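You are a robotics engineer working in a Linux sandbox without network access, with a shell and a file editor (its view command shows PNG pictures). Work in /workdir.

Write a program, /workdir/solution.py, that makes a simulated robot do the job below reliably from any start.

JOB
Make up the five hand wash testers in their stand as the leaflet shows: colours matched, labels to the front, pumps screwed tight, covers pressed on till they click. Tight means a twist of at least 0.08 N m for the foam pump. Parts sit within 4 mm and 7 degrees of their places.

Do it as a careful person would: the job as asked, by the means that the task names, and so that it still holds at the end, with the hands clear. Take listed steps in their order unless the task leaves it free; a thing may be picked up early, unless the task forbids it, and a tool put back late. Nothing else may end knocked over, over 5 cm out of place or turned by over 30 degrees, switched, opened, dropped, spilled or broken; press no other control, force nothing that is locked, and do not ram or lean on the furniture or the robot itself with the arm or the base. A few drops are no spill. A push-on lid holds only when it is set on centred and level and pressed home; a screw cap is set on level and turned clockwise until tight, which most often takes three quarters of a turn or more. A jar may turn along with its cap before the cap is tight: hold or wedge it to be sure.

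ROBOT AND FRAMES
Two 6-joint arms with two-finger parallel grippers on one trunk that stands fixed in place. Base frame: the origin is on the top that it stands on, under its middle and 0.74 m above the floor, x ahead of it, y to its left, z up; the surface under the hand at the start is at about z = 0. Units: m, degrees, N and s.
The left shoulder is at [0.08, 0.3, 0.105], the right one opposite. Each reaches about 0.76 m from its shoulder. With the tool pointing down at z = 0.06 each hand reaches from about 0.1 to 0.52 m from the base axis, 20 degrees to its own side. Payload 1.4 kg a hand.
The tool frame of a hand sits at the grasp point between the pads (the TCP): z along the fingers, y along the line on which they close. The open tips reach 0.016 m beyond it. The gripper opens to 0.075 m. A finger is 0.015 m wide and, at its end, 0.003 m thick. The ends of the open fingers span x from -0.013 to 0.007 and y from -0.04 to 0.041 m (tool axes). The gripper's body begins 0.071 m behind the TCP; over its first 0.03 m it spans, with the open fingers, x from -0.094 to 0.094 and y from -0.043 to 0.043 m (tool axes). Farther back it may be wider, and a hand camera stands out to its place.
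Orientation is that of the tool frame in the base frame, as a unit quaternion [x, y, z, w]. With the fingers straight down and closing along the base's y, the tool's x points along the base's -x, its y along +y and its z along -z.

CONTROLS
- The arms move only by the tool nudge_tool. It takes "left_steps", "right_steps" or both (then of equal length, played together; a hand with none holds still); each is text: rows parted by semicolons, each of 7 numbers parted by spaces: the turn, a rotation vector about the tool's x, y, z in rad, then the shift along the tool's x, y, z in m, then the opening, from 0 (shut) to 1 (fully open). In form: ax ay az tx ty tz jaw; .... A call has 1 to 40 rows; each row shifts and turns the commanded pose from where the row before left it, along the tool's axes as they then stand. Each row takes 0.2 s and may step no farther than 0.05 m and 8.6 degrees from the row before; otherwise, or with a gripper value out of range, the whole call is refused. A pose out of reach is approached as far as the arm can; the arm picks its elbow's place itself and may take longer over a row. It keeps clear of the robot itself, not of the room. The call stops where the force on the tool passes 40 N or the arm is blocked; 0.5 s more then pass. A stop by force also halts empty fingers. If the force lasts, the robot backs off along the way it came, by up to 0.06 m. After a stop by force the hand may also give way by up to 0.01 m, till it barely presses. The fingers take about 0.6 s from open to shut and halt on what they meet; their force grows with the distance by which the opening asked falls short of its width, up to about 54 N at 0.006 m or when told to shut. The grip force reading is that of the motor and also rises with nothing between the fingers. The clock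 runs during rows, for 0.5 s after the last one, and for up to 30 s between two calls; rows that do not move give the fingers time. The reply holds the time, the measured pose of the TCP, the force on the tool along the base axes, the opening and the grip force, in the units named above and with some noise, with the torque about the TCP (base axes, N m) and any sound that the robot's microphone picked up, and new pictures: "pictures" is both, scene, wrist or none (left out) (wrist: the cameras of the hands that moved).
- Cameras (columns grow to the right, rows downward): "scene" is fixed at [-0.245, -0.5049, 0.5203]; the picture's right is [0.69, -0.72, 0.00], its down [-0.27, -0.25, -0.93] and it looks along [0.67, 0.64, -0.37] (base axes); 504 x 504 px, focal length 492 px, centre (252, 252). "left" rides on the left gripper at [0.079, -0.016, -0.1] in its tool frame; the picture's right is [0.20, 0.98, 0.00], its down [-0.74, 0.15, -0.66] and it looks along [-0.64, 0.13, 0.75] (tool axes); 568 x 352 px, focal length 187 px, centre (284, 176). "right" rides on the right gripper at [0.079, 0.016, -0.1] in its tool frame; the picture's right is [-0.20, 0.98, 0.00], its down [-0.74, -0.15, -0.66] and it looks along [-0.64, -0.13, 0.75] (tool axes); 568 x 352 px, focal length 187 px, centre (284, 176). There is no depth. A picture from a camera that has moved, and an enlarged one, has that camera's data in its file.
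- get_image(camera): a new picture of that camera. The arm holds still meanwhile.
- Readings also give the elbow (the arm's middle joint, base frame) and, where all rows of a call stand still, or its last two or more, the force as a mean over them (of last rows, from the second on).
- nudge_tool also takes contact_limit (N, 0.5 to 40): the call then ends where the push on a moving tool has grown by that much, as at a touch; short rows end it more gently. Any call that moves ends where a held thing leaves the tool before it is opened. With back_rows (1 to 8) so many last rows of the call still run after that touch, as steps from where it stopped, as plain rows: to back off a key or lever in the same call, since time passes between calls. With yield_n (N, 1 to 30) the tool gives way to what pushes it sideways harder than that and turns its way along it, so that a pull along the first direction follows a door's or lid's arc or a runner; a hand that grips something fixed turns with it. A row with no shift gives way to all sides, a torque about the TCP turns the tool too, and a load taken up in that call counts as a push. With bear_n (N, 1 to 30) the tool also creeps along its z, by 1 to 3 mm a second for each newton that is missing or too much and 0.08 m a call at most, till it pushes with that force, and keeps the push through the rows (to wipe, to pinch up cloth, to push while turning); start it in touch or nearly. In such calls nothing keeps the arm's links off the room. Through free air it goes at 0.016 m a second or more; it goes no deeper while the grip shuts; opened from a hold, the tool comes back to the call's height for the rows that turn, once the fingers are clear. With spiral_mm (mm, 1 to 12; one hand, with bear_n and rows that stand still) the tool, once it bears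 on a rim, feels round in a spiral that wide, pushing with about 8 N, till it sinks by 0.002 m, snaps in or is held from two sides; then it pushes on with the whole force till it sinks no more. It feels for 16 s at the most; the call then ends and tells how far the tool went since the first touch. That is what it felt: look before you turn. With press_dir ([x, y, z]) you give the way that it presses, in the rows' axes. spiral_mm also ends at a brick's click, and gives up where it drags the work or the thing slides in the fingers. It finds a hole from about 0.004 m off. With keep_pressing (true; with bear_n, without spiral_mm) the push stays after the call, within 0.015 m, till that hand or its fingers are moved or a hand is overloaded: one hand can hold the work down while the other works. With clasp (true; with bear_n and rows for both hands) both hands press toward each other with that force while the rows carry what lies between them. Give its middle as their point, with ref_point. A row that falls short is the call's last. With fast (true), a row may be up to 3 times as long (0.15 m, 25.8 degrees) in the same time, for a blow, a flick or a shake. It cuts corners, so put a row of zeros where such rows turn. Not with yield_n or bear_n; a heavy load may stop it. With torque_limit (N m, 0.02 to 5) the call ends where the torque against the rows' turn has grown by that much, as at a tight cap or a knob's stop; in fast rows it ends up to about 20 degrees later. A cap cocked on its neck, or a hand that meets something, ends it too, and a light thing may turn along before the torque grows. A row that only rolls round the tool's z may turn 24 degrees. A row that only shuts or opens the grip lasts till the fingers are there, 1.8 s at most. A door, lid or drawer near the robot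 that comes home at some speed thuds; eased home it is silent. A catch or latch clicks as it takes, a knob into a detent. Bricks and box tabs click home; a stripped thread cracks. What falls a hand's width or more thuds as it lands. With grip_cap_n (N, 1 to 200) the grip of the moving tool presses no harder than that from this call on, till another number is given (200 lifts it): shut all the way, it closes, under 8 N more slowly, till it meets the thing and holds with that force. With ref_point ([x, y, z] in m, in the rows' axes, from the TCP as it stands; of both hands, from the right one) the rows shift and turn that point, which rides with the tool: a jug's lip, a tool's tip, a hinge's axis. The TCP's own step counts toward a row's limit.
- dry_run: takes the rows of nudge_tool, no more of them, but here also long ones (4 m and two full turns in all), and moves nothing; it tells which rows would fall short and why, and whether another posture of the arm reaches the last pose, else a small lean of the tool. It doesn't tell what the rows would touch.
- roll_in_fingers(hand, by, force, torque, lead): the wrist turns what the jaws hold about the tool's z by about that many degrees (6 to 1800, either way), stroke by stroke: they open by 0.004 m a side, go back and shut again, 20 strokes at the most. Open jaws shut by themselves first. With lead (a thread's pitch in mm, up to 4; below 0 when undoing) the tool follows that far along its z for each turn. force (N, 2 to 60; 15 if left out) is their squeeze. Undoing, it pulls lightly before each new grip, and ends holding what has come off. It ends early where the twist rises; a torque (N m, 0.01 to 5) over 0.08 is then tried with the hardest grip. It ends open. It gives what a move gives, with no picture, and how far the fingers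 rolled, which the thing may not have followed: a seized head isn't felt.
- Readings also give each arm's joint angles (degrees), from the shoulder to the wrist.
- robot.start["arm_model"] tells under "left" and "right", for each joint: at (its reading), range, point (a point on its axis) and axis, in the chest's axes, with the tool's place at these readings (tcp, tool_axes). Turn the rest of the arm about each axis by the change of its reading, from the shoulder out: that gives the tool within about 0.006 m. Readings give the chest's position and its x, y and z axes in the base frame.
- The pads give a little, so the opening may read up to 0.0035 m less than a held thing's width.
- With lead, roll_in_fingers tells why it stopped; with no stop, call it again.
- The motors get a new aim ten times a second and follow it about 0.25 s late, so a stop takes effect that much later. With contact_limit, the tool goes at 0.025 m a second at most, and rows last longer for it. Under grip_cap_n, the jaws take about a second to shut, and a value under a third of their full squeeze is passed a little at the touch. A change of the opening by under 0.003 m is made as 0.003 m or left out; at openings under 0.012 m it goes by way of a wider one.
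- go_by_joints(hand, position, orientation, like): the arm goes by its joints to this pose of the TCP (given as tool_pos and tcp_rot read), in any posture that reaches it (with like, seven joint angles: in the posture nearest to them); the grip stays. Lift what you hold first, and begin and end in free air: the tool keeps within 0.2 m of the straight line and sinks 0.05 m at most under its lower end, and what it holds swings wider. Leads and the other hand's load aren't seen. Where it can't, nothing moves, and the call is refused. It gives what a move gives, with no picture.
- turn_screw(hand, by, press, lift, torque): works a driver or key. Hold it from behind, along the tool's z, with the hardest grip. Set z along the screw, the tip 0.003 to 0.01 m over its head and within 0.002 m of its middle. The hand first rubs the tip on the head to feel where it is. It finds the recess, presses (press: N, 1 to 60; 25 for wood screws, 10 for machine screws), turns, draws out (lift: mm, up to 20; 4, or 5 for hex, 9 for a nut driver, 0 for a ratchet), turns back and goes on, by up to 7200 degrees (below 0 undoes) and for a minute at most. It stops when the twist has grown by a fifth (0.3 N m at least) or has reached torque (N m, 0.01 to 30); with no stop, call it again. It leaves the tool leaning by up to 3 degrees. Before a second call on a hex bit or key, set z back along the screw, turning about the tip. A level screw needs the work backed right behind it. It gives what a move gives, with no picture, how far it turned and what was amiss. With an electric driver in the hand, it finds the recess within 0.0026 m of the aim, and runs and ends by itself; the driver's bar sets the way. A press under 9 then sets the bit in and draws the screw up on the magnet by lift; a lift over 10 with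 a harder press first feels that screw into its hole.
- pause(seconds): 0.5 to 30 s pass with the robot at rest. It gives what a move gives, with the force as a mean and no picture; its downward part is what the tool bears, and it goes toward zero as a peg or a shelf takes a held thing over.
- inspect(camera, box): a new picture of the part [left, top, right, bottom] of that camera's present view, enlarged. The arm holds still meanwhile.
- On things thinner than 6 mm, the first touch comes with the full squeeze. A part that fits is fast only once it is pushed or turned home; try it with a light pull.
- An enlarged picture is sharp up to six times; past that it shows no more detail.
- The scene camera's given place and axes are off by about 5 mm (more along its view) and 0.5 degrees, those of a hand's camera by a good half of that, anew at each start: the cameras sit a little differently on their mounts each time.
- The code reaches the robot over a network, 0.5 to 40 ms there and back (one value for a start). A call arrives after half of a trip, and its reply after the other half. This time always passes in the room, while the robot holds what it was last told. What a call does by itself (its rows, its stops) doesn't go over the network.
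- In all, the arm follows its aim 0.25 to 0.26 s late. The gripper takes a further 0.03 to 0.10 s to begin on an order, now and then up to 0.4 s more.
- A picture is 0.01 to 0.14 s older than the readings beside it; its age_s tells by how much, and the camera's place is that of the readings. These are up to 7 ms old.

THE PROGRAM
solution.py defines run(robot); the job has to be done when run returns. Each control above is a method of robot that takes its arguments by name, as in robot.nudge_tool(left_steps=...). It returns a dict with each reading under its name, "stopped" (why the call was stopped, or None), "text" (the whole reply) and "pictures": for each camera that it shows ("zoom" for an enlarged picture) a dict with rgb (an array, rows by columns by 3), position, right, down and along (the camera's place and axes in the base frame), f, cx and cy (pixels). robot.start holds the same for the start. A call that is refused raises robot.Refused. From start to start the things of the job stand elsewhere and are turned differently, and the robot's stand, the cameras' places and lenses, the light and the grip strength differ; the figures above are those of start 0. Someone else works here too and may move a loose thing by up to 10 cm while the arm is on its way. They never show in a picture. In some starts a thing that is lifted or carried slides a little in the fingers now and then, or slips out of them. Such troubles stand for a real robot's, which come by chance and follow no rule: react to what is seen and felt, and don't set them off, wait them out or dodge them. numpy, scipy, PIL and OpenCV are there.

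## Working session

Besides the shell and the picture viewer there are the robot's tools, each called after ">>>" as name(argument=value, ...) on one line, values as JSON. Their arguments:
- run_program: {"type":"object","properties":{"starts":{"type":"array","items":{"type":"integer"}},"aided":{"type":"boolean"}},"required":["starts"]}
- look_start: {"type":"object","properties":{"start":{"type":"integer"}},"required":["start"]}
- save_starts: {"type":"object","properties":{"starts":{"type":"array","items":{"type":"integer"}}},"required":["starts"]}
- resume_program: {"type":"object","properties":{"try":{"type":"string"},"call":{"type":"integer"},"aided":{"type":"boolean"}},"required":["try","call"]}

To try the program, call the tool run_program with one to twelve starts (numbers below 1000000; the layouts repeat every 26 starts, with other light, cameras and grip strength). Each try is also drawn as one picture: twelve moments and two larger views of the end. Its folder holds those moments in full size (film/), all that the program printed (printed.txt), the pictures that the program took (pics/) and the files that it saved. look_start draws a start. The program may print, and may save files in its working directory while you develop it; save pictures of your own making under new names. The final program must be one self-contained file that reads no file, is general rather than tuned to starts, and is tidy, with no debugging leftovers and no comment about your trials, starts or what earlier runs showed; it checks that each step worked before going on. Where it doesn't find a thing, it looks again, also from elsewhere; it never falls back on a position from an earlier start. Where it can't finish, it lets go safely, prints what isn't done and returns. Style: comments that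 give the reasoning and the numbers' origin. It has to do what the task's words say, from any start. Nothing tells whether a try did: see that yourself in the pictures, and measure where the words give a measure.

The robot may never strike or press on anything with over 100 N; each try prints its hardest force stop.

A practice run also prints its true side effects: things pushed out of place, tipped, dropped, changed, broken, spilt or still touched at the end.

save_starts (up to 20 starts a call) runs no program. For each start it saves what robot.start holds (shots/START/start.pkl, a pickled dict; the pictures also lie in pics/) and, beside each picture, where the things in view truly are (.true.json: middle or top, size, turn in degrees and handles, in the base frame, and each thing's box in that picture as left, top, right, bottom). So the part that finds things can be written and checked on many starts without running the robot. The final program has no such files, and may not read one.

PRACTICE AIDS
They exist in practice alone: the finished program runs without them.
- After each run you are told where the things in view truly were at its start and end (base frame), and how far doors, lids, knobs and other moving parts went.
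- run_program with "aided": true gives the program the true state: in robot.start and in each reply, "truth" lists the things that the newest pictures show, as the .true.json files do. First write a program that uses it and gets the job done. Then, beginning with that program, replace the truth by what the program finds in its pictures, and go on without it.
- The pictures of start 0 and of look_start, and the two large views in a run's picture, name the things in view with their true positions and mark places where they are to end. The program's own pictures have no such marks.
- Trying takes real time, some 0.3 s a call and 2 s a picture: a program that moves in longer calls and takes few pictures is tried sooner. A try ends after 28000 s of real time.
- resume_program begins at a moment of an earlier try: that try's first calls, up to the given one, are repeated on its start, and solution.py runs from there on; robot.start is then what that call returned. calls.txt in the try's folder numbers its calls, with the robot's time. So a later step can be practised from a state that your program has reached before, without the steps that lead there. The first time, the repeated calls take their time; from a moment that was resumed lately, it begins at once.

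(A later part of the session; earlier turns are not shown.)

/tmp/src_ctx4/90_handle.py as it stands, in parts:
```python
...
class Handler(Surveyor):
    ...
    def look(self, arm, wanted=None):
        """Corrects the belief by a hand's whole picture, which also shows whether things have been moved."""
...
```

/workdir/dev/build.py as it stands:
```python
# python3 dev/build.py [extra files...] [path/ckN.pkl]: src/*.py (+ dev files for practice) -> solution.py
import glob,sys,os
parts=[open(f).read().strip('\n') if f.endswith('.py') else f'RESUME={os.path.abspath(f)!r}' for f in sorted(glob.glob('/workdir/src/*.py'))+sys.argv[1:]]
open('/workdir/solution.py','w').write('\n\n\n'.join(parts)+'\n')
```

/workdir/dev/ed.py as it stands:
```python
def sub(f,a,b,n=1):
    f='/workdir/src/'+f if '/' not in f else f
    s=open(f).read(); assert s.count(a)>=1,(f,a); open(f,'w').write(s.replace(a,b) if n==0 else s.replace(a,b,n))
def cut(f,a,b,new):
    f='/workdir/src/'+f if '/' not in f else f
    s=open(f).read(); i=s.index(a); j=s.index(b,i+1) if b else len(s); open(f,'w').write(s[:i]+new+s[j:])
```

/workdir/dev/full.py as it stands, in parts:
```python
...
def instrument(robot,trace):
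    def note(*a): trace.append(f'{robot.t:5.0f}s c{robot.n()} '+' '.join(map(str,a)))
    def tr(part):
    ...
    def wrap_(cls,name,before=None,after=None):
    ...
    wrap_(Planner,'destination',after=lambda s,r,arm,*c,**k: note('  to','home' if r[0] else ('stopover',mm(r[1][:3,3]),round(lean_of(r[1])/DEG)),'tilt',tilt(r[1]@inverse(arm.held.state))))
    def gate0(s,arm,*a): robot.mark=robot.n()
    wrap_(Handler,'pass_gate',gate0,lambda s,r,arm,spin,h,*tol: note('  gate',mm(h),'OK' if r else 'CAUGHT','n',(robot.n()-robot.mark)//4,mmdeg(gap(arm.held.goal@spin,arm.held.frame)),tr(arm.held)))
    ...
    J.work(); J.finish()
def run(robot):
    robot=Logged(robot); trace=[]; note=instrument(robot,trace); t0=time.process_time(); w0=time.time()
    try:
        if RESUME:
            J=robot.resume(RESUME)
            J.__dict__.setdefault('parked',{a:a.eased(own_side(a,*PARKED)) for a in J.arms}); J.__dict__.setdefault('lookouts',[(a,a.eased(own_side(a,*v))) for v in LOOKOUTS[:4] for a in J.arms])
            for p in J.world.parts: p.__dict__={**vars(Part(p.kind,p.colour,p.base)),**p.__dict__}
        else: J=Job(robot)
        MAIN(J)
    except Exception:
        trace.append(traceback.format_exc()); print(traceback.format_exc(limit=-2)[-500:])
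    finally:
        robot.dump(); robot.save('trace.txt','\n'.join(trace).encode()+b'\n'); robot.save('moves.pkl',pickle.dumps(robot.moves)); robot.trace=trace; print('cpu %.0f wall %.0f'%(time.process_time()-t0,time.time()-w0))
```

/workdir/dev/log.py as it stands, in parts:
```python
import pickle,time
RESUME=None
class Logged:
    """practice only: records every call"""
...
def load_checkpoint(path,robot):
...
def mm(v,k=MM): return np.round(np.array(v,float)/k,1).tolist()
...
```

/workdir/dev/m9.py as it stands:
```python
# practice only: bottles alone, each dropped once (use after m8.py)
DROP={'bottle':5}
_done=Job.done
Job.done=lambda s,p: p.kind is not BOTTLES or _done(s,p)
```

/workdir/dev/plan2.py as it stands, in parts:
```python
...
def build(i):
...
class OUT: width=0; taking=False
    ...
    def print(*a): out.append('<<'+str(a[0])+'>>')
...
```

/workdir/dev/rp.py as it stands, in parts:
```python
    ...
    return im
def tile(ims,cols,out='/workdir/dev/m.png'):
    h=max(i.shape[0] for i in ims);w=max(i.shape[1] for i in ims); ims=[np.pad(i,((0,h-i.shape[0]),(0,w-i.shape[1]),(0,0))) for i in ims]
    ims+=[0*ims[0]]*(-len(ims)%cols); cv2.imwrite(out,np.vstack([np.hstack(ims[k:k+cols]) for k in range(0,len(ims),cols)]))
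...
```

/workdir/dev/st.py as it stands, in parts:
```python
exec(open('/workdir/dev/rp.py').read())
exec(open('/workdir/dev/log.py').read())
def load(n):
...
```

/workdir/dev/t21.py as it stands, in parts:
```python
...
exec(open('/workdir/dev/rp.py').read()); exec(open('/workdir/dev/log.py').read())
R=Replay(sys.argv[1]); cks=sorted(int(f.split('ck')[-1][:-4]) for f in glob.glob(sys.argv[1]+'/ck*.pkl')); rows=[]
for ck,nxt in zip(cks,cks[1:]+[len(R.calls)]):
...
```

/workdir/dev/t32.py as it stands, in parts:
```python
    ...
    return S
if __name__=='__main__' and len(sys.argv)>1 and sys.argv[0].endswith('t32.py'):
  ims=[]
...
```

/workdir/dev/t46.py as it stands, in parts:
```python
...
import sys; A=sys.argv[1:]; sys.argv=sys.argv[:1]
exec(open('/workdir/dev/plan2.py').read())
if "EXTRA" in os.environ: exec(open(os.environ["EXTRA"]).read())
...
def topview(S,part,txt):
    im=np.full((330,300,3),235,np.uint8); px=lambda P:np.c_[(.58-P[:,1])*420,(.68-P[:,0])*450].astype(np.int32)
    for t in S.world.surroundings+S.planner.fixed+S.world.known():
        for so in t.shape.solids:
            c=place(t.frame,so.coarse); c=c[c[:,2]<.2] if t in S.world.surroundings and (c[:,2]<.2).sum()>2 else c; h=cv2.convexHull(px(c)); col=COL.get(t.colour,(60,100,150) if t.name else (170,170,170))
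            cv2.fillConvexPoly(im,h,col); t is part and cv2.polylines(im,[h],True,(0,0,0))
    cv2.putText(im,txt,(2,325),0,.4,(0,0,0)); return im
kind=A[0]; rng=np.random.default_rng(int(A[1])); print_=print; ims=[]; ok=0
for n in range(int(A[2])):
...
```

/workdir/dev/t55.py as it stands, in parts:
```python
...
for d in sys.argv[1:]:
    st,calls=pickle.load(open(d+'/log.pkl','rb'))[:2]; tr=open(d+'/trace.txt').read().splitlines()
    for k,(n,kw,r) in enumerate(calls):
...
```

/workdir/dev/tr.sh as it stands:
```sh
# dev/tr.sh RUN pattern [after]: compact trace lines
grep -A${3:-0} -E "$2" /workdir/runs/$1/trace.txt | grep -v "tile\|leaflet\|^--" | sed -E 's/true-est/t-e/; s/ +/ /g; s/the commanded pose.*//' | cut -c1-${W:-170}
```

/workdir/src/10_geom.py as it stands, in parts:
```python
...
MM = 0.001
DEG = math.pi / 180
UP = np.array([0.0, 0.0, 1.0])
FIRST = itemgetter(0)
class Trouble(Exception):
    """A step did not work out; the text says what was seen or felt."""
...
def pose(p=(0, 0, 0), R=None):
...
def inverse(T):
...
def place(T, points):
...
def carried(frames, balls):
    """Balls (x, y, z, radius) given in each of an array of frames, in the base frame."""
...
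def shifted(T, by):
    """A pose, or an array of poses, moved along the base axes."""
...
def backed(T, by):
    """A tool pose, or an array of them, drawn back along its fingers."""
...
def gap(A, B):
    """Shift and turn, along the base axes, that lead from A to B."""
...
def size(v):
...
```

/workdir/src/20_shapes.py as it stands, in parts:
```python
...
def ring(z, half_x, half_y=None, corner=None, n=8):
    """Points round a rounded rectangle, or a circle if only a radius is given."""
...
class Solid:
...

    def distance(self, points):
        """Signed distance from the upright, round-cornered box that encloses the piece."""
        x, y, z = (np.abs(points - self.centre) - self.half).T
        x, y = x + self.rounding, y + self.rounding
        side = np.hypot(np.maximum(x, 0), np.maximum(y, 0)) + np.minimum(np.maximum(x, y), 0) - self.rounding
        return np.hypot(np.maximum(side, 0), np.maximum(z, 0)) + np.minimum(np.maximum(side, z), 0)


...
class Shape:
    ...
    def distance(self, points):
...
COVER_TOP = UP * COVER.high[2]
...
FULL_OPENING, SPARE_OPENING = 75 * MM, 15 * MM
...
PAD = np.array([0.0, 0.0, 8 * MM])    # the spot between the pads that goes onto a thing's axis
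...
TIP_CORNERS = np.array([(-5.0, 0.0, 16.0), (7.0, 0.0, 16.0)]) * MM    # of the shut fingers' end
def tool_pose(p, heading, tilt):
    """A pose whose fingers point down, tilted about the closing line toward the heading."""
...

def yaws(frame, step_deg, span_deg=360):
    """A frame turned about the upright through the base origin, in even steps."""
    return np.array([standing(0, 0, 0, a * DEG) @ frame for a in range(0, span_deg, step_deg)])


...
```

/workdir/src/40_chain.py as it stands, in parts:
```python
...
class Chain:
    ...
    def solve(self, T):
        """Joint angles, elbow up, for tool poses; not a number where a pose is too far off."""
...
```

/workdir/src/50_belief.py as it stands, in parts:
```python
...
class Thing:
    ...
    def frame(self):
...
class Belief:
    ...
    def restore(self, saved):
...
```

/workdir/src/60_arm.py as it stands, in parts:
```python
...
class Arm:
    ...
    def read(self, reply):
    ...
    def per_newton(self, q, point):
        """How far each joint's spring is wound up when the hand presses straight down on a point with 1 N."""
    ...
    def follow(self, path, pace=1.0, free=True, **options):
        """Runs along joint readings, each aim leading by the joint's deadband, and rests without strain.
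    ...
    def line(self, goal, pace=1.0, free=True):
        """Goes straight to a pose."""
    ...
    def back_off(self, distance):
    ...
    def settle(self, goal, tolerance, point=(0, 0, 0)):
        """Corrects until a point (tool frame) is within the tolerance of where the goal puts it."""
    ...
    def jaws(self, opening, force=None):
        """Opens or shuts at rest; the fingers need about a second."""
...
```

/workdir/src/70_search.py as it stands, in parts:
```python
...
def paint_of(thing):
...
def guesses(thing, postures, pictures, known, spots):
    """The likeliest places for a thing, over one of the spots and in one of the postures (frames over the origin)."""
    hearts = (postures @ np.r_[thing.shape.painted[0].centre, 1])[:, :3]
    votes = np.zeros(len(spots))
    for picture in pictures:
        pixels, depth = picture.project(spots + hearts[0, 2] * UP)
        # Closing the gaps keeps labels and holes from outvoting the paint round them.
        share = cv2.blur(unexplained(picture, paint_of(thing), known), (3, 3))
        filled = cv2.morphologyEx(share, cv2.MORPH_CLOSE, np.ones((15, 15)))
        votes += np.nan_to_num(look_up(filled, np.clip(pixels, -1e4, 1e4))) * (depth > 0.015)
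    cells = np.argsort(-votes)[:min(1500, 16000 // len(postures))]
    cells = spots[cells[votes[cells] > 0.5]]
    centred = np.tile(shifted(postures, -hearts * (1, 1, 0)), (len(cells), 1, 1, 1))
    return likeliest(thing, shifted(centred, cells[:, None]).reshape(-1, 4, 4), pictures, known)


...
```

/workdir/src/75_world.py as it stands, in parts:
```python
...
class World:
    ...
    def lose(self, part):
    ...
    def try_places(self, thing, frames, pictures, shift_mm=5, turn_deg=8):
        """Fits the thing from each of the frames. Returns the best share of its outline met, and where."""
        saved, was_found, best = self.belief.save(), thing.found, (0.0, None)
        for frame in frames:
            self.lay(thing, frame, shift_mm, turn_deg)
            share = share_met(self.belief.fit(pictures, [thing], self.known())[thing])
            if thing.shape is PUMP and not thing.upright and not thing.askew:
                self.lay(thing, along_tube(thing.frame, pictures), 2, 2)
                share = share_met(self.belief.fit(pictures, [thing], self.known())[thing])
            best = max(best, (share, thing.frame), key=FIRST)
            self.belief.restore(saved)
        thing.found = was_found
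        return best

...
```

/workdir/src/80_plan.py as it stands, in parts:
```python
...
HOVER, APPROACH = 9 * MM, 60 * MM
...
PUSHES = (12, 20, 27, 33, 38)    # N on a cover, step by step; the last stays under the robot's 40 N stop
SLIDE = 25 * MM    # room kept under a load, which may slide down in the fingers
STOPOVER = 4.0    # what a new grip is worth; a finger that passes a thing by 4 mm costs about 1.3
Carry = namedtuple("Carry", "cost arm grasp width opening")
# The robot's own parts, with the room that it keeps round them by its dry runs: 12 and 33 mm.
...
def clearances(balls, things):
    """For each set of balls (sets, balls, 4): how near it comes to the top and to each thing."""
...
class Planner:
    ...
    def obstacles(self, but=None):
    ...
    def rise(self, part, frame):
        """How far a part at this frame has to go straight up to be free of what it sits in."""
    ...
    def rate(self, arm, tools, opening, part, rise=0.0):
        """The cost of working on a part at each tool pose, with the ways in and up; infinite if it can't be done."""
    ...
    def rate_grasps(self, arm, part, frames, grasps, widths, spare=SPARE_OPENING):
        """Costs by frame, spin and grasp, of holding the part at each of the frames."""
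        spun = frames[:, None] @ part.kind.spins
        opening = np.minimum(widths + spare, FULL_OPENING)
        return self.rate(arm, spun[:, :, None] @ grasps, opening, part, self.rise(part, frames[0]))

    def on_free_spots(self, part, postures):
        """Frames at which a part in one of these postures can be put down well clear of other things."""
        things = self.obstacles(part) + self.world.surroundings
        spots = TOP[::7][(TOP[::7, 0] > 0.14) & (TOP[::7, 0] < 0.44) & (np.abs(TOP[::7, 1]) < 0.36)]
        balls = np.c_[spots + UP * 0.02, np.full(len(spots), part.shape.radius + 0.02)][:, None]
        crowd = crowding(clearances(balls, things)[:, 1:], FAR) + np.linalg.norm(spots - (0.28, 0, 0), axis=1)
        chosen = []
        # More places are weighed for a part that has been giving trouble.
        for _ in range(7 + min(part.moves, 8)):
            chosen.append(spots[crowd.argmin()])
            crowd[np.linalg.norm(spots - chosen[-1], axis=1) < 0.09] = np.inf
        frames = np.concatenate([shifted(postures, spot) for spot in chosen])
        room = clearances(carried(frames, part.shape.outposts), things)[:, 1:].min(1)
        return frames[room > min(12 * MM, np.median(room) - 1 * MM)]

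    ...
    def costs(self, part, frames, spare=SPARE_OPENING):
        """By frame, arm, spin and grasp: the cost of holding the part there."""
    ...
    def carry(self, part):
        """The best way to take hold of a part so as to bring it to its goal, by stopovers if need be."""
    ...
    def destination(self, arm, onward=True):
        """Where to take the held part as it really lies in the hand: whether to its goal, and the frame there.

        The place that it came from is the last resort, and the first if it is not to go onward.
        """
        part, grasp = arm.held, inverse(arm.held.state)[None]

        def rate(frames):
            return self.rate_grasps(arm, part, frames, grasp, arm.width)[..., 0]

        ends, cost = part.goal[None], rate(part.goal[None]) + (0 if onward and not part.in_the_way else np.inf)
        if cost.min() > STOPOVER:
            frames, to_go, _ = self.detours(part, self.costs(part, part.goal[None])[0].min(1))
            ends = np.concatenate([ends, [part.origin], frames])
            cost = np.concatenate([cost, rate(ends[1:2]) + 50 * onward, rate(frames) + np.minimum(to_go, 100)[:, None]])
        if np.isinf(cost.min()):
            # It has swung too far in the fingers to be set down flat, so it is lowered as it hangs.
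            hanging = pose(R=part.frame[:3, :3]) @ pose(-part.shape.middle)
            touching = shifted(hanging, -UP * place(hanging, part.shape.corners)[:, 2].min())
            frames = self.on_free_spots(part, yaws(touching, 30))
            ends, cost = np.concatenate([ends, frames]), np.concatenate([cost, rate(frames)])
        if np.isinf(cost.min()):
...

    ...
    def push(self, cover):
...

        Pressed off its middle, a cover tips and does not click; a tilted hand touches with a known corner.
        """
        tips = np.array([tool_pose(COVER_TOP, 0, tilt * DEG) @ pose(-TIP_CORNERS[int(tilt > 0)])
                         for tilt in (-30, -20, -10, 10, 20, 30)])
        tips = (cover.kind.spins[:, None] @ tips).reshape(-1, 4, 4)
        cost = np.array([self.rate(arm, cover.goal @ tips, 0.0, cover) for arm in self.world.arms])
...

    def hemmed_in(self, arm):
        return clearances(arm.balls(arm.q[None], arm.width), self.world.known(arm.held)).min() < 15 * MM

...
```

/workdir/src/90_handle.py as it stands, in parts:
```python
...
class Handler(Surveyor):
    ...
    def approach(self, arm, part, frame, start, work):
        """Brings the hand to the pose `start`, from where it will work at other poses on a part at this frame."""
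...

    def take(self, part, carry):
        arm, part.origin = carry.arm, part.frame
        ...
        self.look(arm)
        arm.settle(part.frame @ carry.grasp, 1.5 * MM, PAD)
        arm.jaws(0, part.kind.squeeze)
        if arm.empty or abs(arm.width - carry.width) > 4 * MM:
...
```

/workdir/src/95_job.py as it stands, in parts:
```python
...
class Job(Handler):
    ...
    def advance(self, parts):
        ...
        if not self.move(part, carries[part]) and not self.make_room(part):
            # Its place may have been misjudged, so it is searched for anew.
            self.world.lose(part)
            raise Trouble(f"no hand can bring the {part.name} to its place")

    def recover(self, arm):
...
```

```bash
cd /workdir && cat > dev/t57.py <<'EOF'
# top views and takeability for checkpoints at which a part had no plan: t57.py RUN[:colour kind] ...
import sys,glob; A=sys.argv[1:]; sys.argv=sys.argv[:1]
exec(open('/workdir/dev/plan2.py').read())
src=open('/workdir/dev/t46.py').read(); exec(src[src.index('COL='):src.index('kind=A[0]')])
def stuck(run):
    L=open(run+'/printed.txt').read().splitlines(); name=[l for l in L if l.startswith('no hand')][0][22:-13]
    n=int([l for l in open(run+'/trace.txt') if 'no hand' in l][0].split()[1][1:])
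    ck=max(k for k in (int(f.split('/ck')[1][:-4]) for f in glob.glob(run+'/ck*.pkl')) if k<=n)
    return ck,name
if __name__=='__main__' and A:
    ims=[]
    for run in A:
        ck,name=stuck(run); S=load_checkpoint(f'{run}/ck{ck}.pkl',R); part=[p for p in S.world.parts if p.name==name][0]; k=part.kind
        wide=S.planner.costs(part,part.frame[None],SPARE_OPENING/2)[0]
        print(run[-4:],ck,name,mm(place(part.frame,part.shape.middle)),'axis',np.round(part.frame[:3,2],2),'x up %.2f'%part.frame[2,0],'askew',part.askew,'takeable',[int(np.isfinite(wide[a]).sum()) for a in (0,1)])
        ims.append(topview(S,part,run[-4:]+' '+name))
    tile(ims,5,'/workdir/dev/m.png')
EOF
sed -i 's/im=np.full((330,300,3),235,np.uint8)/im=np.full((330,400,3),235,np.uint8)/' dev/t46.py
python3 dev/t57.py runs/043_start{2002,2005,2006,2007,2008,2011} && python3 -c "
import cv2,numpy as np
im=cv2.imread('/workdir/dev/m.png'); a=[im[:330,i*400:(i+1)*400] for i in range(5)]+[im[330:660,:400]]
cv2.imwrite('/workdir/dev/m.png',np.vstack([np.hstack(a[:3]),np.hstack(a[3:])]))"
```

```text
2002 657 orange bottle [319.6, 310.7, 23.0] axis [ 0.11  0.99 -0.  ] x up -1.00 askew False takeable [0, 0]
2005 616 blue bottle [259.5, 150.2, 16.0] axis [-0.11  0.99 -0.  ] x up 0.00 askew False takeable [0, 0]
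2006 575 yellow bottle [154.9, 281.5, 16.9] axis [-0.99  0.11  0.  ] x up 0.01 askew False takeable [0, 0]
2007 581 pink bottle [366.4, -41.1, -3.4] axis [ 0.36 -0.32 -0.88] x up 0.29 askew True takeable [0, 0]
2008 568 green bottle [566.0, -133.2, 16.0] axis [-0.96 -0.28 -0.  ] x up -0.00 askew False takeable [0, 0]
2011 659 blue bottle [576.0, 377.2, 22.6] axis [-0.9   0.44 -0.  ] x up -1.00 askew False takeable [0, 0]
```

View /workdir/dev/m.png

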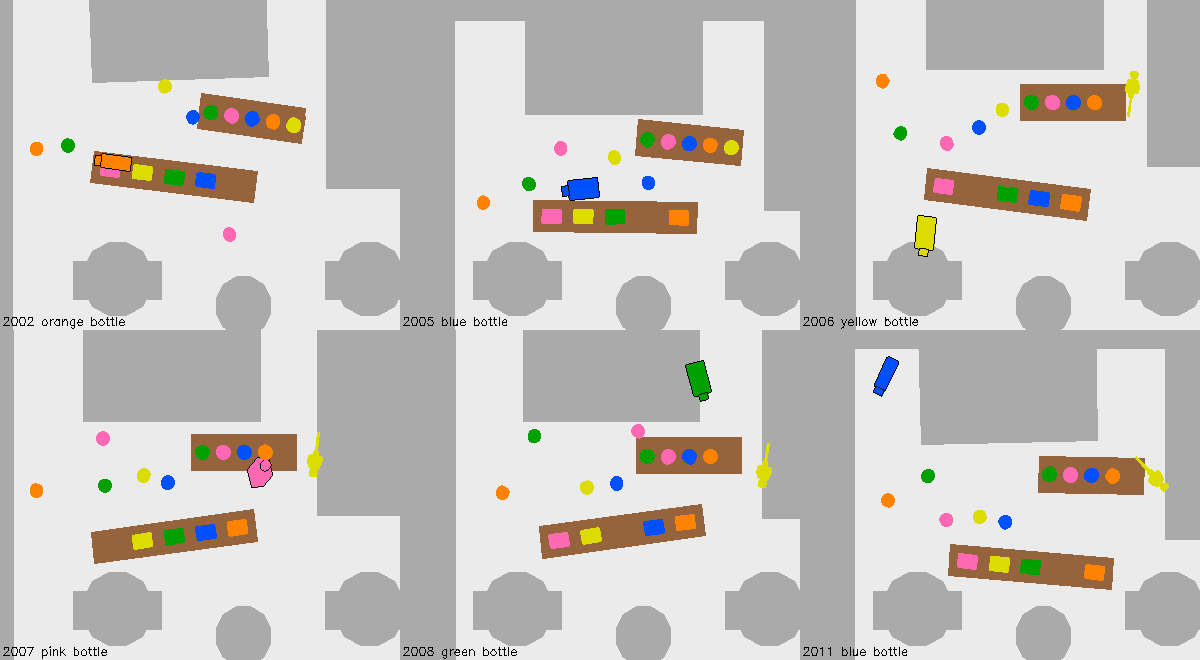

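```bash
cd /workdir && for r in 2002 2007 2005; do echo == $r; grep -n "LOOKED\|DROP\|TAKE\|TRUE NEW" runs/043_start$r/trace.txt | tail -$([ $r = 2002 ] && echo 24 || echo 16) | head -9 | cut -c1-215; done; ls runs/043_start2002/film | tr '\n' ' '
```

```text
== 2002
72:  483s c348   TRUE NEW tester bottle [436.0, 341.0, 23.0] -72.0 90
73:  483s c348   TRUE NEW pump cover [490.0, 188.0, 17.0] 93.0 0
76:  487s c354 LOOKED ROUND from 347 ['green bottle'] [] [('green bottle', True, [421.2, 382.0, 22.8], 90, 'true-est [1.2, 0.0, 0.2] z0.023 yaw-72.0 tilt90')]
77:  487s c354 TAKE green bottle left cost 10.7 w 32 tilt 0 lean 90 facing 9.4 [421.2, 382.0, 22.8] true-est [1.2, 0.0, 0.2] z0.023 yaw-72.0 tilt90
81:  524s c386 TAKE green bottle left cost 6.8 w 32 tilt 45 lean 90 facing 14.0 [423.8, 260.2, 22.7] true-est [1.9, 0.3, 0.3] z0.023 yaw-120.0 tilt90
86:  569s c416   TRUE NEW tester bottle [429.0, 355.0, 44.0] -89.0 0
87:  579s c427 LOOKED ROUND from 418 ['yellow cover'] [] [('yellow cover', True, [488.3, 187.7, -0.0], 0, 'true-est [1.7, 0.3, -0.1] z0.017 yaw93.0 tilt0')]
88:  579s c427 TAKE pink bottle left cost 0.0 w 32 tilt 0 lean 0 facing 28.4 [151.8, 125.0, 0.6] true-est [1.1, -0.9, 0.1] z0.044 yaw150.0 tilt0
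97:  626s c481 TAKE yellow bottle left cost 0.0 w 32 tilt 0 lean 0 facing 40.1 [145.3, 3.5, 0.7] true-est [1.5, -0.6, 0.0] z0.044 yaw29.0 tilt0
== 2007
108:  643s c490   TRUE NEW tester bottle [345.0, 464.0, 16.0] 113.0 90
110:  648s c496 LOOKED ROUND from 489 ['yellow bottle'] [('pink', np.float32(0.5))] [('yellow bottle', True, [385.5, 477.2, 16.0], 90, 'true-est [-0.3, 2.9, -0.0] z0.016 yaw113.0 tilt90')]
111:  648s c496 TAKE yellow bottle left cost 11.9 w 22 tilt 35 lean 90 facing 2.0 [385.5, 477.2, 16.0] true-est [-0.3, 2.9, -0.0] z0.016 yaw113.0 tilt90
115:  695s c529   TRUE NEW tester bottle [417.0, 240.0, 44.0] -150.0 0
116:  695s c531 TAKE yellow bottle left cost 0.7 w 32 tilt 0 lean 0 facing 10.2 [417.3, 237.8, -0.0] true-est [-0.4, 2.2, 0.8] z0.044 yaw-150.0 tilt0
127:  756s c592 LOOKED ROUND from 581 ['pink bottle'] [('pink', np.float32(1.4))] [('pink bottle', True, [351.5, -10.6, 16.0], 90, 'true-est [-0.6, 0.7, 8.0] z0.024 yaw-167.0 tilt87')]
131:  782s c603 LOOKED ROUND from 592 ['pink bottle'] [] [('pink bottle', True, [351.9, -12.2, 16.0], 90, 'true-est [-0.7, 2.3, 8.0] z0.024 yaw-167.0 tilt87')]
136:  811s c616 LOOKED ROUND from 603 ['pink bottle'] [] [('pink bottle', True, [354.1, -11.9, 23.0], 90, 'true-est [0.0, 2.6, 1.0] z0.024 yaw-167.0 tilt87')]
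141:  840s c629 LOOKED ROUND from 616 ['pink bottle'] [('pink', np.float32(0.2))] [('pink bottle', True, [351.4, -13.9, 16.0], 90, 'true-est [0.6, 4.2, 8.0] z0.024 yaw-167.0 tilt87')]
== 2005
111:  751s c565 !! send DROP blue bottle
112:  755s c567   TRUE NEW tester bottle [259.0, 149.0, 16.0] -173.0 90
113:  755s c567   TRUE NEW pump cover [350.0, 197.0, 17.0] 101.0 0
115:  778s c579 LOOKED ROUND from 566 ['blue bottle'] [] [('blue bottle', True, [264.3, 107.2, 16.0], 90, 'true-est [-0.5, -1.2, 0.0] z0.016 yaw-173.0 tilt90')]
116:  778s c579 TAKE orange bottle left cost 0.2 w 32 tilt 10 lean 0 facing 146.4 [426.4, 352.9, -0.2] true-est [-1.6, -1.7, 1.0] z0.044 yaw90.0 tilt0
125:  834s c622 LOOKED ROUND from 616 ['blue bottle'] [] [('blue bottle', True, [264.3, 107.5, 16.0], 90, 'true-est [-0.6, -1.5, 0.0] z0.016 yaw-173.0 tilt90')]
127:  834s c625 LOOKED ROUND from 622 ['blue bottle'] [] [('blue bottle', True, [263.9, 107.3, 16.0], 90, 'true-est [-0.1, -1.3, 0.0] z0.016 yaw-173.0 tilt90')]
129:  834s c628 LOOKED ROUND from 625 ['blue bottle'] [] [('blue bottle', True, [263.8, 107.6, 16.0], 90, 'true-est [0.2, -1.5, 0.0] z0.016 yaw-173.0 tilt90')]
131:  834s c631 LOOKED ROUND from 628 ['blue bottle'] [] [('blue bottle', True, [263.8, 107.7, 16.0], 90, 'true-est [0.3, -1.7, 0.0] z0.016 yaw-173.0 tilt90')]
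00_0s.png 01_96s.png 02_151s.png 03_296s.png 04_431s.png 05_667s.png 06_784s.png 07_1057s.png 08_1285s.png 09_1690s.png 10_1885s.png 11_2101s.png 
```

View /workdir/runs/043_start2002/film.png

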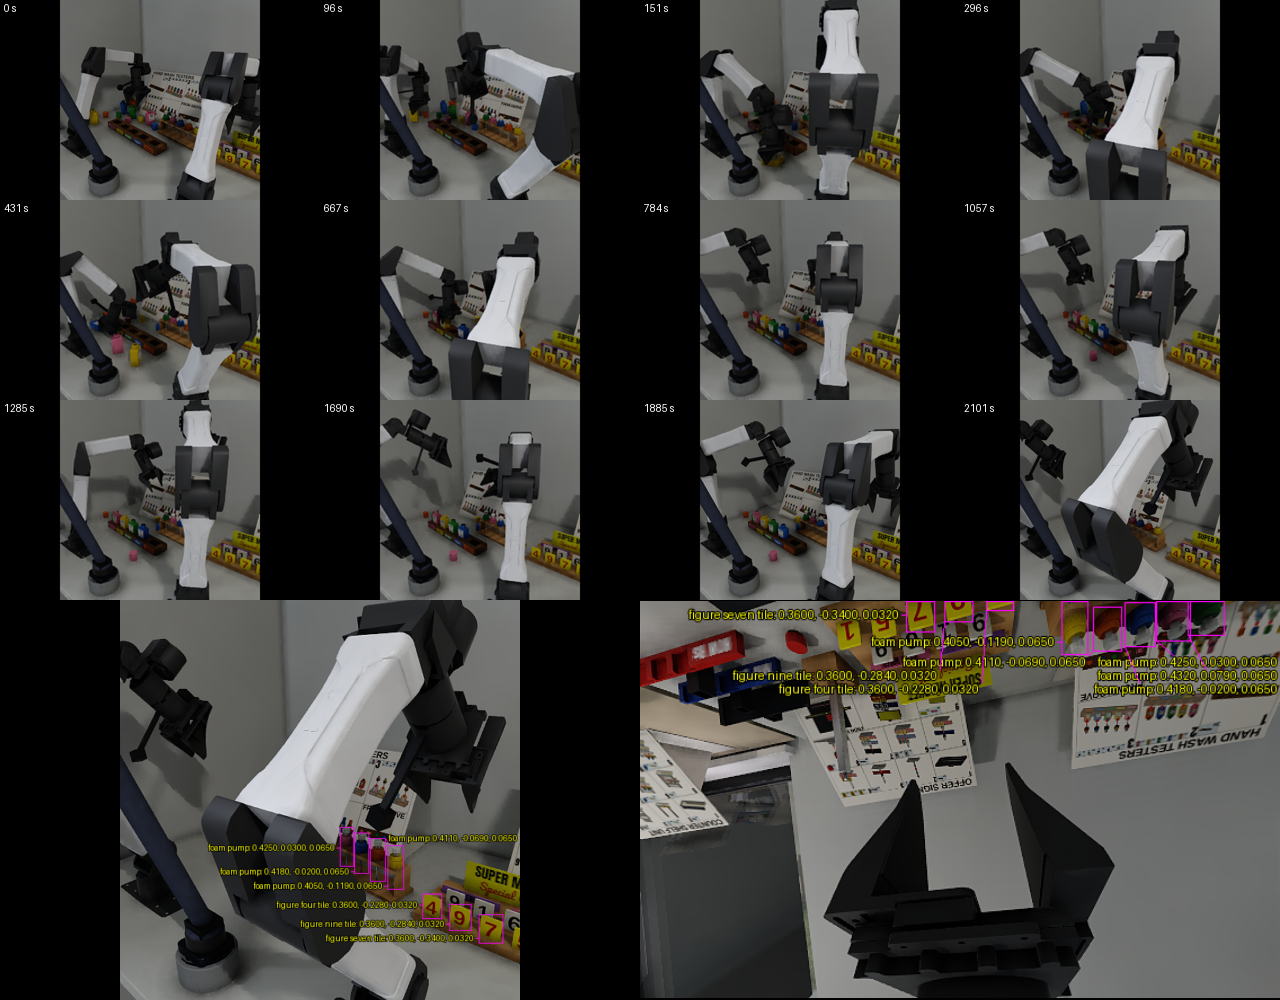

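```bash
cd /workdir && W=200 bash dev/tr.sh 043_start2002 "DROP orange" 9 2>/dev/null || grep -n -A9 "DROP orange" runs/043_start2002/trace.txt | cut -c1-200;  grep -B2 -A5 "DROP pink" runs/043_start2007/trace.txt | cut -c1-220; ls runs/043_start2002/pics | sed -n '1,3p;$p'
```

```text
 739s c595 !! send DROP orange bottle
 743s c597 TRUE NEW tester bottle [633.0, 369.0, 19.0] -100.0 89
 798s c617 shift right [380.0, -166.2, 273.7]
 814s c623 LOOKED ROUND from 596 ['orange bottle'] [] [('orange bottle', True, [317.7, 263.0, 23.0], 90, 't-e [-16.7, 9.9, 29.0] z0.052 yaw-97.0 tilt0')]
 814s c623 TAKE pink cover left cost 0.0 w 31 tilt 0 lean 0 facing 19.2 [379.4, 317.9, -0.1] t-e [-0.4, 0.1, 0.0] z0.017 yaw85.0 tilt0
 830s c625 shift right [178.9, -33.6, 268.8]
 844s c643 held 30.0 share 0.85 -0.4 0.4 0.1 / 0.8 1.0 0.0 t-e [1.1, -0.9, 0.6] z0.033 yaw84.0 tilt1
 844s c643 to ('stopover', [158.0, 34.0, 0.0], 0) tilt 1
 848s c645 shift right [381.1, -170.2, 268.7]
 860s c657 !! advance no hand can bring the orange bottle to its place
  426s c315   to home tilt 9
  431s c317    shift right [181.6, -30.9, 272.6]
  433s c320 !! send DROP pink bottle
  434s c322   TRUE NEW tester bottle [361.0, -52.0, 24.0] -167.0 87
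  455s c333    shift left [380.7, 171.5, 269.1]
  460s c336 LOOKED ROUND from 321 ['pink bottle'] [] [('pink bottle', True, [351.2, -24.3, 37.7], 156, 'true-est [1.7, -12.1, 25.8] z0.024 yaw-167.0 tilt87')]
  460s c336 TAKE orange bottle left cost 0.1 w 32 tilt 10 lean 0 facing 29.9 [263.5, 412.7, 0.4] true-est [-0.7, 0.5, 0.3] z0.044 yaw108.0 tilt0
  473s c338    shift right [179.8, -30.8, 270.6]
000_left.json
000_left.png
000_right.json
997_zoom.png
```

```bash
cd /workdir && cp -r src /tmp/src_043 && cat > /tmp/e1.py <<'EOF'
exec(open('/workdir/dev/ed.py').read())
sub('80_plan.py','''        opening = np.minimum(widths + spare, FULL_OPENING)
        return self.rate(arm, spun[:, :, None] @ grasps, opening, part, self.rise(part, frames[0]))
''','''        opening, rise = np.minimum(widths + spare, FULL_OPENING), self.rise(part, frames[0])
        # Portions of some 15000 poses keep the arrays small.
        portions = np.array_split(spun, math.ceil(len(frames) * len(part.kind.spins) * len(grasps) / 15000))
        return np.concatenate([self.rate(arm, each[:, :, None] @ grasps, opening, part, rise) for each in portions])
''')
sub('70_search.py','''    cells = np.argsort(-votes)''','''    # Nothing can have its middle inside the stand or the rack.
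    for wood in (each for each in known if paint_of(each) == "wood"):
        votes *= wood.shape.distance(place(inverse(wood.frame), spots + hearts[0, 2] * UP)) > 4 * MM
    cells = np.argsort(-votes)''')
sub('75_world.py','''            best = max(best, (share, thing.frame), key=FIRST)
            self.belief.restore(saved)
        thing.found''','''            if place(thing.frame, thing.shape.corners)[:, 2].min() > -6 * MM:    # not sunk into the top
                best = max(best, (share, thing.frame), key=FIRST)
            self.belief.restore(saved)
        thing.found''')
sub('20_shapes.py','''def yaws(frame''','''def touching(point, heading, tilt):
    """The pose in which the shut fingers rest on a point. A tilted hand touches with a known corner."""
    return tool_pose(point, heading, tilt) @ pose(-TIP_CORNERS[int(tilt > 0)])


def yaws(frame''')
sub('80_plan.py','''        Pressed off its middle, a cover tips and does not click; a tilted hand touches with a known corner.
        """
        tips = np.array([tool_pose(COVER_TOP, 0, tilt * DEG) @ pose(-TIP_CORNERS[int(tilt > 0)])
                         for tilt in (-30, -20, -10, 10, 20, 30)])
''','''        Pressed off its middle, a cover tips and does not click.
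        """
        tips = np.array([touching(COVER_TOP, 0, tilt * DEG) for tilt in (-30, -20, -10, 10, 20, 30)])
''')
sub('80_plan.py','''            touching = shifted(hanging, -UP * place(hanging, part.shape.corners)[:, 2].min())
            frames = self.on_free_spots(part, yaws(touching, 30))''','''            lowered = shifted(hanging, -UP * place(hanging, part.shape.corners)[:, 2].min())
            frames = self.on_free_spots(part, yaws(lowered, 30))''')
sub('80_plan.py','''    def hemmed_in(self, arm):''','''    def drag(self, part):
        """The arm, and the poses of its shut fingers on a part's top, that draw it to where it is best taken."""
        body = part.shape.painted[0]
        # Upright lines through the body's middle, and nearer to its ends, meet its top at these points.
        columns = place(part.frame, body.centre + np.outer((0, -0.6, 0.6), UP * body.half))[:, None]
        columns = columns + np.outer(np.arange(0.06, 0, -MM / 2), UP)
        points = columns[range(3), (body.distance(place(inverse(part.frame), columns.reshape(-1, 3))) < 0)
                         .reshape(3, -1).argmax(1)]
        tips = np.array([touching(point, heading * DEG, tilt * DEG) for point in points
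                         for heading in range(0, 360, 15) for tilt in range(-45, 66, 10)])
        ways = np.arange(7)[:, None] * 15 * MM * ring(0, 1000, n=6)[:, None]
        best = (np.inf, None, None)
        for way in ways:
            frames = shifted(np.tile(part.frame, (len(way), 1, 1)), way)
            room = clearances(carried(frames, part.shape.outposts), self.obstacles(part) + self.world.surroundings)
            free = np.logical_and.accumulate((room > np.minimum(room[0], 0) - 1 * MM).all(1)).sum()
            if free > 2:
                taking = (self.costs(part, frames[:free]) + part.kind.costs).min((1, 2, 3))
                # Where it can't be taken yet, it should at least get nearer to the open middle of the top.
                gain = np.minimum(taking, 20) + 30 * np.linalg.norm(frames[:free, :3, 3] - OPEN_SPOT, axis=1)
                for arm in self.world.arms:
                    poses = shifted(np.tile(tips, (free, 1, 1, 1)), way[:free, None])
                    cost = np.maximum.accumulate(self.rate(arm, poses, 0.0, part)) + gain[:, None]
                    n, k = np.unravel_index(cost[2:].argmin(), cost[2:].shape)
                    best = min(best, (cost[2:].min(), arm, poses[:n + 3, k]), key=FIRST)
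        if best[1] is None:
            raise Trouble(f"no hand can get at the {part.name}")
        return best[1:]

    def hemmed_in(self, arm):''')
sub('80_plan.py','''np.linalg.norm(spots - (0.28, 0, 0), axis=1)''','''np.linalg.norm(spots - OPEN_SPOT, axis=1)''')
sub('80_plan.py','''Carry = namedtuple''','''OPEN_SPOT = (0.28, 0.0, 0.0)    # where both hands reach best
Carry = namedtuple''')
EOF
python3 /tmp/e1.py && cat > dev/t58.py <<'EOF'
# drag plans at stuck checkpoints
import sys; B=sys.argv[1:]; sys.argv=sys.argv[:1]
exec(open('/workdir/dev/t57.py').read())
for run in B:
    run,*ck_=run.split(':'); ck,name=stuck(run); ck=ck_[0] if ck_ else ck; S=load_checkpoint(f'{run}/ck{ck}.pkl',R); part=[p for p in S.world.parts if p.name==name][0]; t=time.time()
    try: arm,poses=S.planner.drag(part)
    except Trouble as e: print(run[-4:],e); continue
    way=poses[-1][:3,3]-poses[0][:3,3]; at=mm(poses[0][:3,3]); part.state=shifted(part.frame,way)
    print(run[-4:],ck,arm.side,'at',at,'way',mm(way),'tilt',tilt(poses[0]),'cost',np.round(S.planner.rate(arm,poses,0.,part),1),'%.0fs'%(time.time()-t),'then carry %.1f'%S.planner.carry(part).cost)
EOF
ls runs/043_start2007/ | grep "ck[56]" | tr '\n' ' '; python3 dev/t58.py runs/043_start{2005,2006,2007:616,2008,2011}
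```

```text
ck531.pkl ck581.pkl ck592.pkl ck603.pkl ck61.pkl ck616.pkl ck629.pkl ck642.pkl ck655.pkl ck668.pkl ck681.pkl ck694.pkl 2005 616 left at [256.6, 143.9, 47.8] way [27.4, -35.7, 0.0] tilt 5 cost [0. 0. 0. 0.] 6s then carry 9.5
2006 575 left at [182.8, 277.7, 49.0] way [-11.7, -89.2, 0.0] tilt 15 cost [0.6 1.2 1.6 1.3 0.6 0.2 1. ] 6s then carry 17.7
2007 616 right at [366.6, -72.1, 61.9] way [-59.5, 7.8, 0.0] tilt 5 cost [0. 0. 0. 0. 0.] 9s then carry 8.3
2008 no hand can get at the green bottle
2011 659 left at [578.2, 374.5, 62.3] way [-89.2, -11.7, 0.0] tilt 35 cost [0.6 0.6 0.6 0.6 0.6 0.6 0.6] 2s then carry 10.7
```

```bash
cd /workdir && cat > /tmp/e2.py <<'EOF'
exec(open('/workdir/dev/ed.py').read())
sub('20_shapes.py','''    def distance(self, points):
        """Signed distance from''','''    def exits(self, points, direction):
        """Where rays from points inside the piece leave it."""
        normals = self.faces[:, :3]
        runs = -(points @ normals.T + self.faces[:, 3]) / np.maximum(normals @ direction, 1e-6)
        return points + np.outer(runs.min(1), direction)

    def distance(self, points):
        """Signed distance from''')
cut('80_plan.py','    def drag(self, part):','    def hemmed_in','''    def drag(self, part):
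        """The arm, and the poses of its shut fingers on a lying part's top, that draw it to where it is best taken."""
        body, best = part.shape.painted[0], (np.inf, None, None)
        tops = place(part.frame, body.exits(body.centre + np.outer((0, -0.6, 0.6), UP * body.half), part.frame[2, :3]))
        tips = np.array([touching(top, heading * DEG, tilt * DEG)
                         for top in tops for heading in range(0, 360, 15) for tilt in range(-45, 66, 10)])
        for direction in ring(0, 1000, n=6):
            way = np.outer(np.arange(0, 91, 15) * MM, direction)
            frames = shifted(np.tile(part.frame, (len(way), 1, 1)), way)
            room = clearances(carried(frames, part.shape.outposts), self.obstacles(part) + self.world.surroundings)
            free = np.logical_and.accumulate((room > np.minimum(room[0], 0) - 1 * MM).all(1)).sum()
            if free > 2:
                # Where it can't be taken yet, it should at least get nearer to the open middle of the top.
                taking = np.minimum((self.costs(part, frames[:free]) + part.kind.costs).min((1, 2, 3)), 20)
                taking += 30 * np.linalg.norm(frames[:free, :3, 3] - OPEN_SPOT, axis=1)
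                poses = shifted(np.tile(tips, (free, 1, 1, 1)), way[:free, None])
                for arm in self.world.arms:
                    cost = (np.maximum.accumulate(self.rate(arm, poses, 0.0, part)) + taking[:, None])[2:]
                    n, k = np.unravel_index(cost.argmin(), cost.shape)
                    best = min(best, (cost.min(), arm, poses[:n + 3, k]), key=FIRST)
        if best[1] is None:
            raise Trouble(f"no hand can get at the {part.name}")
        return best[1:]

''')
cut('90_handle.py','    def take(self, part, carry):','        arm.jaws(0, part.kind.squeeze)','''    def drag(self, part):
        """Draws a lying part out into the open, with the shut fingers pressed on its top: they grip better than it."""
        arm, poses = self.planner.drag(part)
        arm.opening = 0.0
        self.close_in(arm, part, inverse(part.frame) @ shifted(poses[0], UP * 6 * MM), poses)
        path = arm.solve(shifted(poses, gap(poses[0], arm.frame)[:3] - UP * 7 * MM))
        arm.follow(path[:1], 0.2, free=False)
        arm.follow(path + DRAG_PUSH * arm.per_newton(path[0], place(poses[0], TIP_CORNERS.mean(0))), 0.25, free=False)
        arm.back_off(APPROACH)

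    def close_in(self, arm, part, hold, then=()):
        """Brings the hand to a pose in the part's frame, and looks on the way whether the part is still there."""
        planned = part.frame @ hold
        self.approach(arm, part, part.frame, backed(planned, APPROACH), [planned, *then])
        for distance in (APPROACH / 3, 0):
            self.look(arm, part)
            change = gap(planned, part.frame @ hold)
            if not part.found or size(change[:3]) > 6 * MM or size(change[3:]) > 8 * DEG:
                self.attempt = None
                raise Trouble(f"the {part.name} is not as it was")
            arm.line(backed(part.frame @ hold, distance), 0.5)
        self.look(arm)
        arm.settle(part.frame @ hold, 1.5 * MM, PAD)

    def take(self, part, carry):
        arm, part.origin = carry.arm, part.frame
        arm.opening = carry.opening
        self.close_in(arm, part, carry.grasp)
''')
sub('80_plan.py','''SLIDE = 25''','''DRAG_PUSH = 5    # N on a part that is dragged: twice what the joints' friction takes
SLIDE = 25''')
sub('95_job.py','''            # Its place may have been misjudged, so it is searched for anew.
            self.world.lose(part)
            raise Trouble(f"no hand can bring the {part.name} to its place")
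''','''            try:
                if part.upright:
                    raise Trouble(f"no hand can bring the {part.name} to its place")
                self.drag(part)
            finally:
                # Dragged or not, its place may have been misjudged, so it is searched for anew.
                self.world.lose(part)
''')
sub('/workdir/dev/full.py','''    def gate0(''','''    wrap_(Planner,'drag',after=lambda s,r,p: note('DRAG',p.name,r[0].side,'at',mm(r[1][0][:3,3]),'by',mm(r[1][-1][:3,3]-r[1][0][:3,3]),'tilt',tilt(r[1][0]),tr(p)))
    def gate0(''')
sub('/workdir/dev/t57.py',"if l.startswith('no hand')][0][22:-13]","if l.startswith('no hand can bring')][0][22:-13]")
EOF
python3 /tmp/e2.py && awk 'length>120{print FILENAME":"FNR":"length}' src/*.py; python3 dev/t58.py runs/043_start2005 && python3 dev/build.py dev/log.py dev/full.py dev/m9.py runs/043_start2005/ck616.pkl
```

```text
2005 616 left at [256.6, 143.9, 47.9] way [27.4, -35.7, 0.0] tilt 5 cost [0. 0. 0. 0.] 6s then carry 9.5
```

>>> resume_program(try="043_start2005", call=616, aided=true)

```text
start 2005: the program ran to its end; ended at 967 s after 127 calls; force stops 0; side effects: none; picture: runs/044_start2005/film.png
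truly, at the start (base frame, m): tester stand middle [0.196, 0.067, 0.017], turned -90.0 degrees; tester bottle middle [0.361, 0.172, 0.044], turned -175.0 degrees; tester bottle middle [0.366, 0.368, 0.044], turned 177.0 degrees; tester bottle middle [0.48, 0.376, 0.044], turned -154.0 degrees; tester bottle middle [0.352, 0.299, 0.044], turned 166.0 degrees; foam pump middle [0.364, -0.059, 0.065], turned -95.0 degrees; pump cover middle [0.339, 0.227, 0.017], turned 108.0 degrees; foam pump middle [0.352, -0.208, 0.065], turned -44.0 degrees; pump cover middle [0.317, 0.121, 0.017], turned 86.0 degrees; foam pump middle [0.368, -0.009, 0.065], turned 5.0 degrees; pump cover middle [0.27, 0.272, 0.017], turned 85.0 degrees; foam pump middle [0.36, -0.109, 0.065], turned 55.0 degrees; pump cover middle [0.273, -0.012, 0.017], turned 125.0 degrees; foam pump middle [0.356, -0.159, 0.065], turned 105.0 degrees; pump cover middle [0.286, 0.333, 0.017], turned 76.0 degrees; name card middle [0.352, -0.37, 0.021], turned -90.0 degrees
truly, at the end (base frame, m): tester stand middle [0.196, 0.067, 0.017], turned -90.0 degrees; tester bottle middle [0.197, 0.218, 0.052], turned -90.0 degrees; tester bottle middle [0.197, 0.142, 0.052], turned -91.0 degrees; tester bottle middle [0.196, 0.067, 0.052], turned -89.0 degrees; tester bottle middle [0.195, -0.01, 0.052], turned -91.0 degrees; tester bottle middle [0.195, -0.085, 0.052], turned -91.0 degrees; foam pump middle [0.364, -0.059, 0.065], turned -95.0 degrees; pump cover middle [0.35, 0.197, 0.017], turned 101.0 degrees; foam pump middle [0.352, -0.208, 0.065], turned -44.0 degrees; pump cover middle [0.33, 0.069, 0.017], turned 30.0 degrees; foam pump middle [0.368, -0.009, 0.065], turned 5.0 degrees; pump cover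 middle [0.27, 0.272, 0.017], turned 85.0 degrees; foam pump middle [0.36, -0.109, 0.065], turned 55.0 degrees; foam pump middle [0.356, -0.159, 0.065], turned 105.0 degrees; pump cover middle [0.229, 0.379, 0.017], turned 125.0 degrees; figure four tile middle [0.26, -0.328, 0.032], turned -90.0 degrees
All five testers are made up.
cpu 36 wall 138
```

```bash
cd /workdir && cut -c1-190 runs/044_start2005/trace.txt | head -8; python3 - <<'EOF'
exec(open('/workdir/dev/ed.py').read())
sub('/workdir/dev/build.py',"f'RESUME={os.path.abspath(f)!r}'","f'RESUMES.append({os.path.abspath(f)!r})'")
sub('/workdir/dev/log.py','RESUME=None\n','RESUME=None; RESUMES=[]\n')
sub('/workdir/dev/full.py','''def run(robot):
''','''def run(robot):
    global RESUME
    if RESUMES and not RESUME: RESUME=min(RESUMES,key=lambda f:abs(load_checkpoint(f,robot).arms[0].reply['time']-robot.start['time']))
''')
EOF
python3 dev/build.py dev/log.py dev/full.py dev/m9.py runs/043_start2006/ck575.pkl runs/043_start2007/ck581.pkl runs/043_start2011/ck659.pkl
```

```text
    0s c616 DRAG blue bottle left at [256.6, 143.9, 47.9] by [27.4, -35.7, 0.0] tilt 5 true-est [-0.5, -1.2, 0.0] z0.016 yaw-173.0 tilt90
  849s c631   TRUE NEW tester bottle [283.0, 117.0, 16.0] -173.0 90
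  849s c633 LOOKED ROUND from 630 ['blue bottle'] [] [('blue bottle', True, [290.5, 74.9, 16.0], 90, 'true-est [-1.5, -0.7, 0.0] z0.016 yaw-173.0 tilt90')]
  849s c633 TAKE blue bottle left cost 9.5 w 46 tilt 35 lean 90 facing 2.0 [290.5, 74.9, 16.0] true-est [-1.5, -0.7, 0.0] z0.016 yaw-173.0 tilt90
  856s c635    shift right [281.5, -29.4, 270.3]
  863s c645   RELOCATE blue bottle 0.45 False
  870s c651   held 45.6 share 0.6 -0.2 -0.3 -0.8 / 0.6 -0.6 0.1 true-est [-0.6, -0.9, -0.3] z0.036 yaw-174.0 tilt90
  870s c651   to ('stopover', [401.0, 230.0, 16.0], 90) tilt 34
```

>>> resume_program(try="043_start2006", call=575, aided=true)

```text
start 2006: the program ran to its end; ended at 861 s after 132 calls; force stops 0; side effects: none; picture: runs/045_start2006/film.png
truly, at the start (base frame, m): tester stand middle [0.249, 0.087, 0.017], turned -97.0 degrees; tester bottle middle [0.263, -0.159, 0.044], turned -173.0 degrees; tester bottle middle [0.2, 0.365, 0.044], turned 74.0 degrees; tester bottle middle [0.363, 0.034, 0.044], turned -50.0 degrees; tester bottle middle [0.438, 0.257, 0.044], turned 76.0 degrees; tester bottle middle [0.465, 0.165, 0.044], turned 156.0 degrees; foam pump middle [0.453, -0.02, 0.065], turned -90.0 degrees; pump cover middle [0.362, 0.231, 0.017], turned -143.0 degrees; foam pump middle [0.473, -0.208, 0.022], turned 53.0 degrees; pump cover middle [0.437, 0.099, 0.017], turned 88.0 degrees; foam pump middle [0.453, 0.03, 0.065], turned 10.0 degrees; pump cover middle [0.384, 0.341, 0.017], turned 101.0 degrees; foam pump middle [0.453, -0.07, 0.065], turned 60.0 degrees; pump cover middle [0.397, 0.154, 0.017], turned 102.0 degrees; foam pump middle [0.453, -0.12, 0.065], turned 110.0 degrees; pump cover middle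 [0.499, 0.383, 0.017], turned 52.0 degrees
truly, at the end (base frame, m): tester stand middle [0.249, 0.087, 0.017], turned -97.0 degrees; tester bottle middle [0.266, 0.238, 0.052], turned -98.0 degrees; tester bottle middle [0.257, 0.163, 0.052], turned -97.0 degrees; tester bottle middle [0.249, 0.087, 0.052], turned -97.0 degrees; tester bottle middle [0.24, 0.011, 0.052], turned -96.0 degrees; tester bottle middle [0.231, -0.064, 0.052], turned -98.0 degrees; foam pump middle [0.453, -0.02, 0.065], turned -90.0 degrees; pump cover middle [0.362, 0.231, 0.017], turned -143.0 degrees; foam pump middle [0.473, -0.208, 0.022], turned 53.0 degrees; pump cover middle [0.44, 0.097, 0.017], turned 89.0 degrees; foam pump middle [0.453, 0.03, 0.065], turned 10.0 degrees; pump cover middle [0.384, 0.341, 0.017], turned 101.0 degrees; foam pump middle [0.453, -0.07, 0.065], turned 60.0 degrees; pump cover middle [0.397, 0.154, 0.017], turned 102.0 degrees; foam pump middle [0.453, -0.12, 0.065], turned 110.0 degrees; pump cover middle [0.499, 0.383, 0.017], turned 52.0 degrees
All five testers are made up.
cpu 39 wall 152
```

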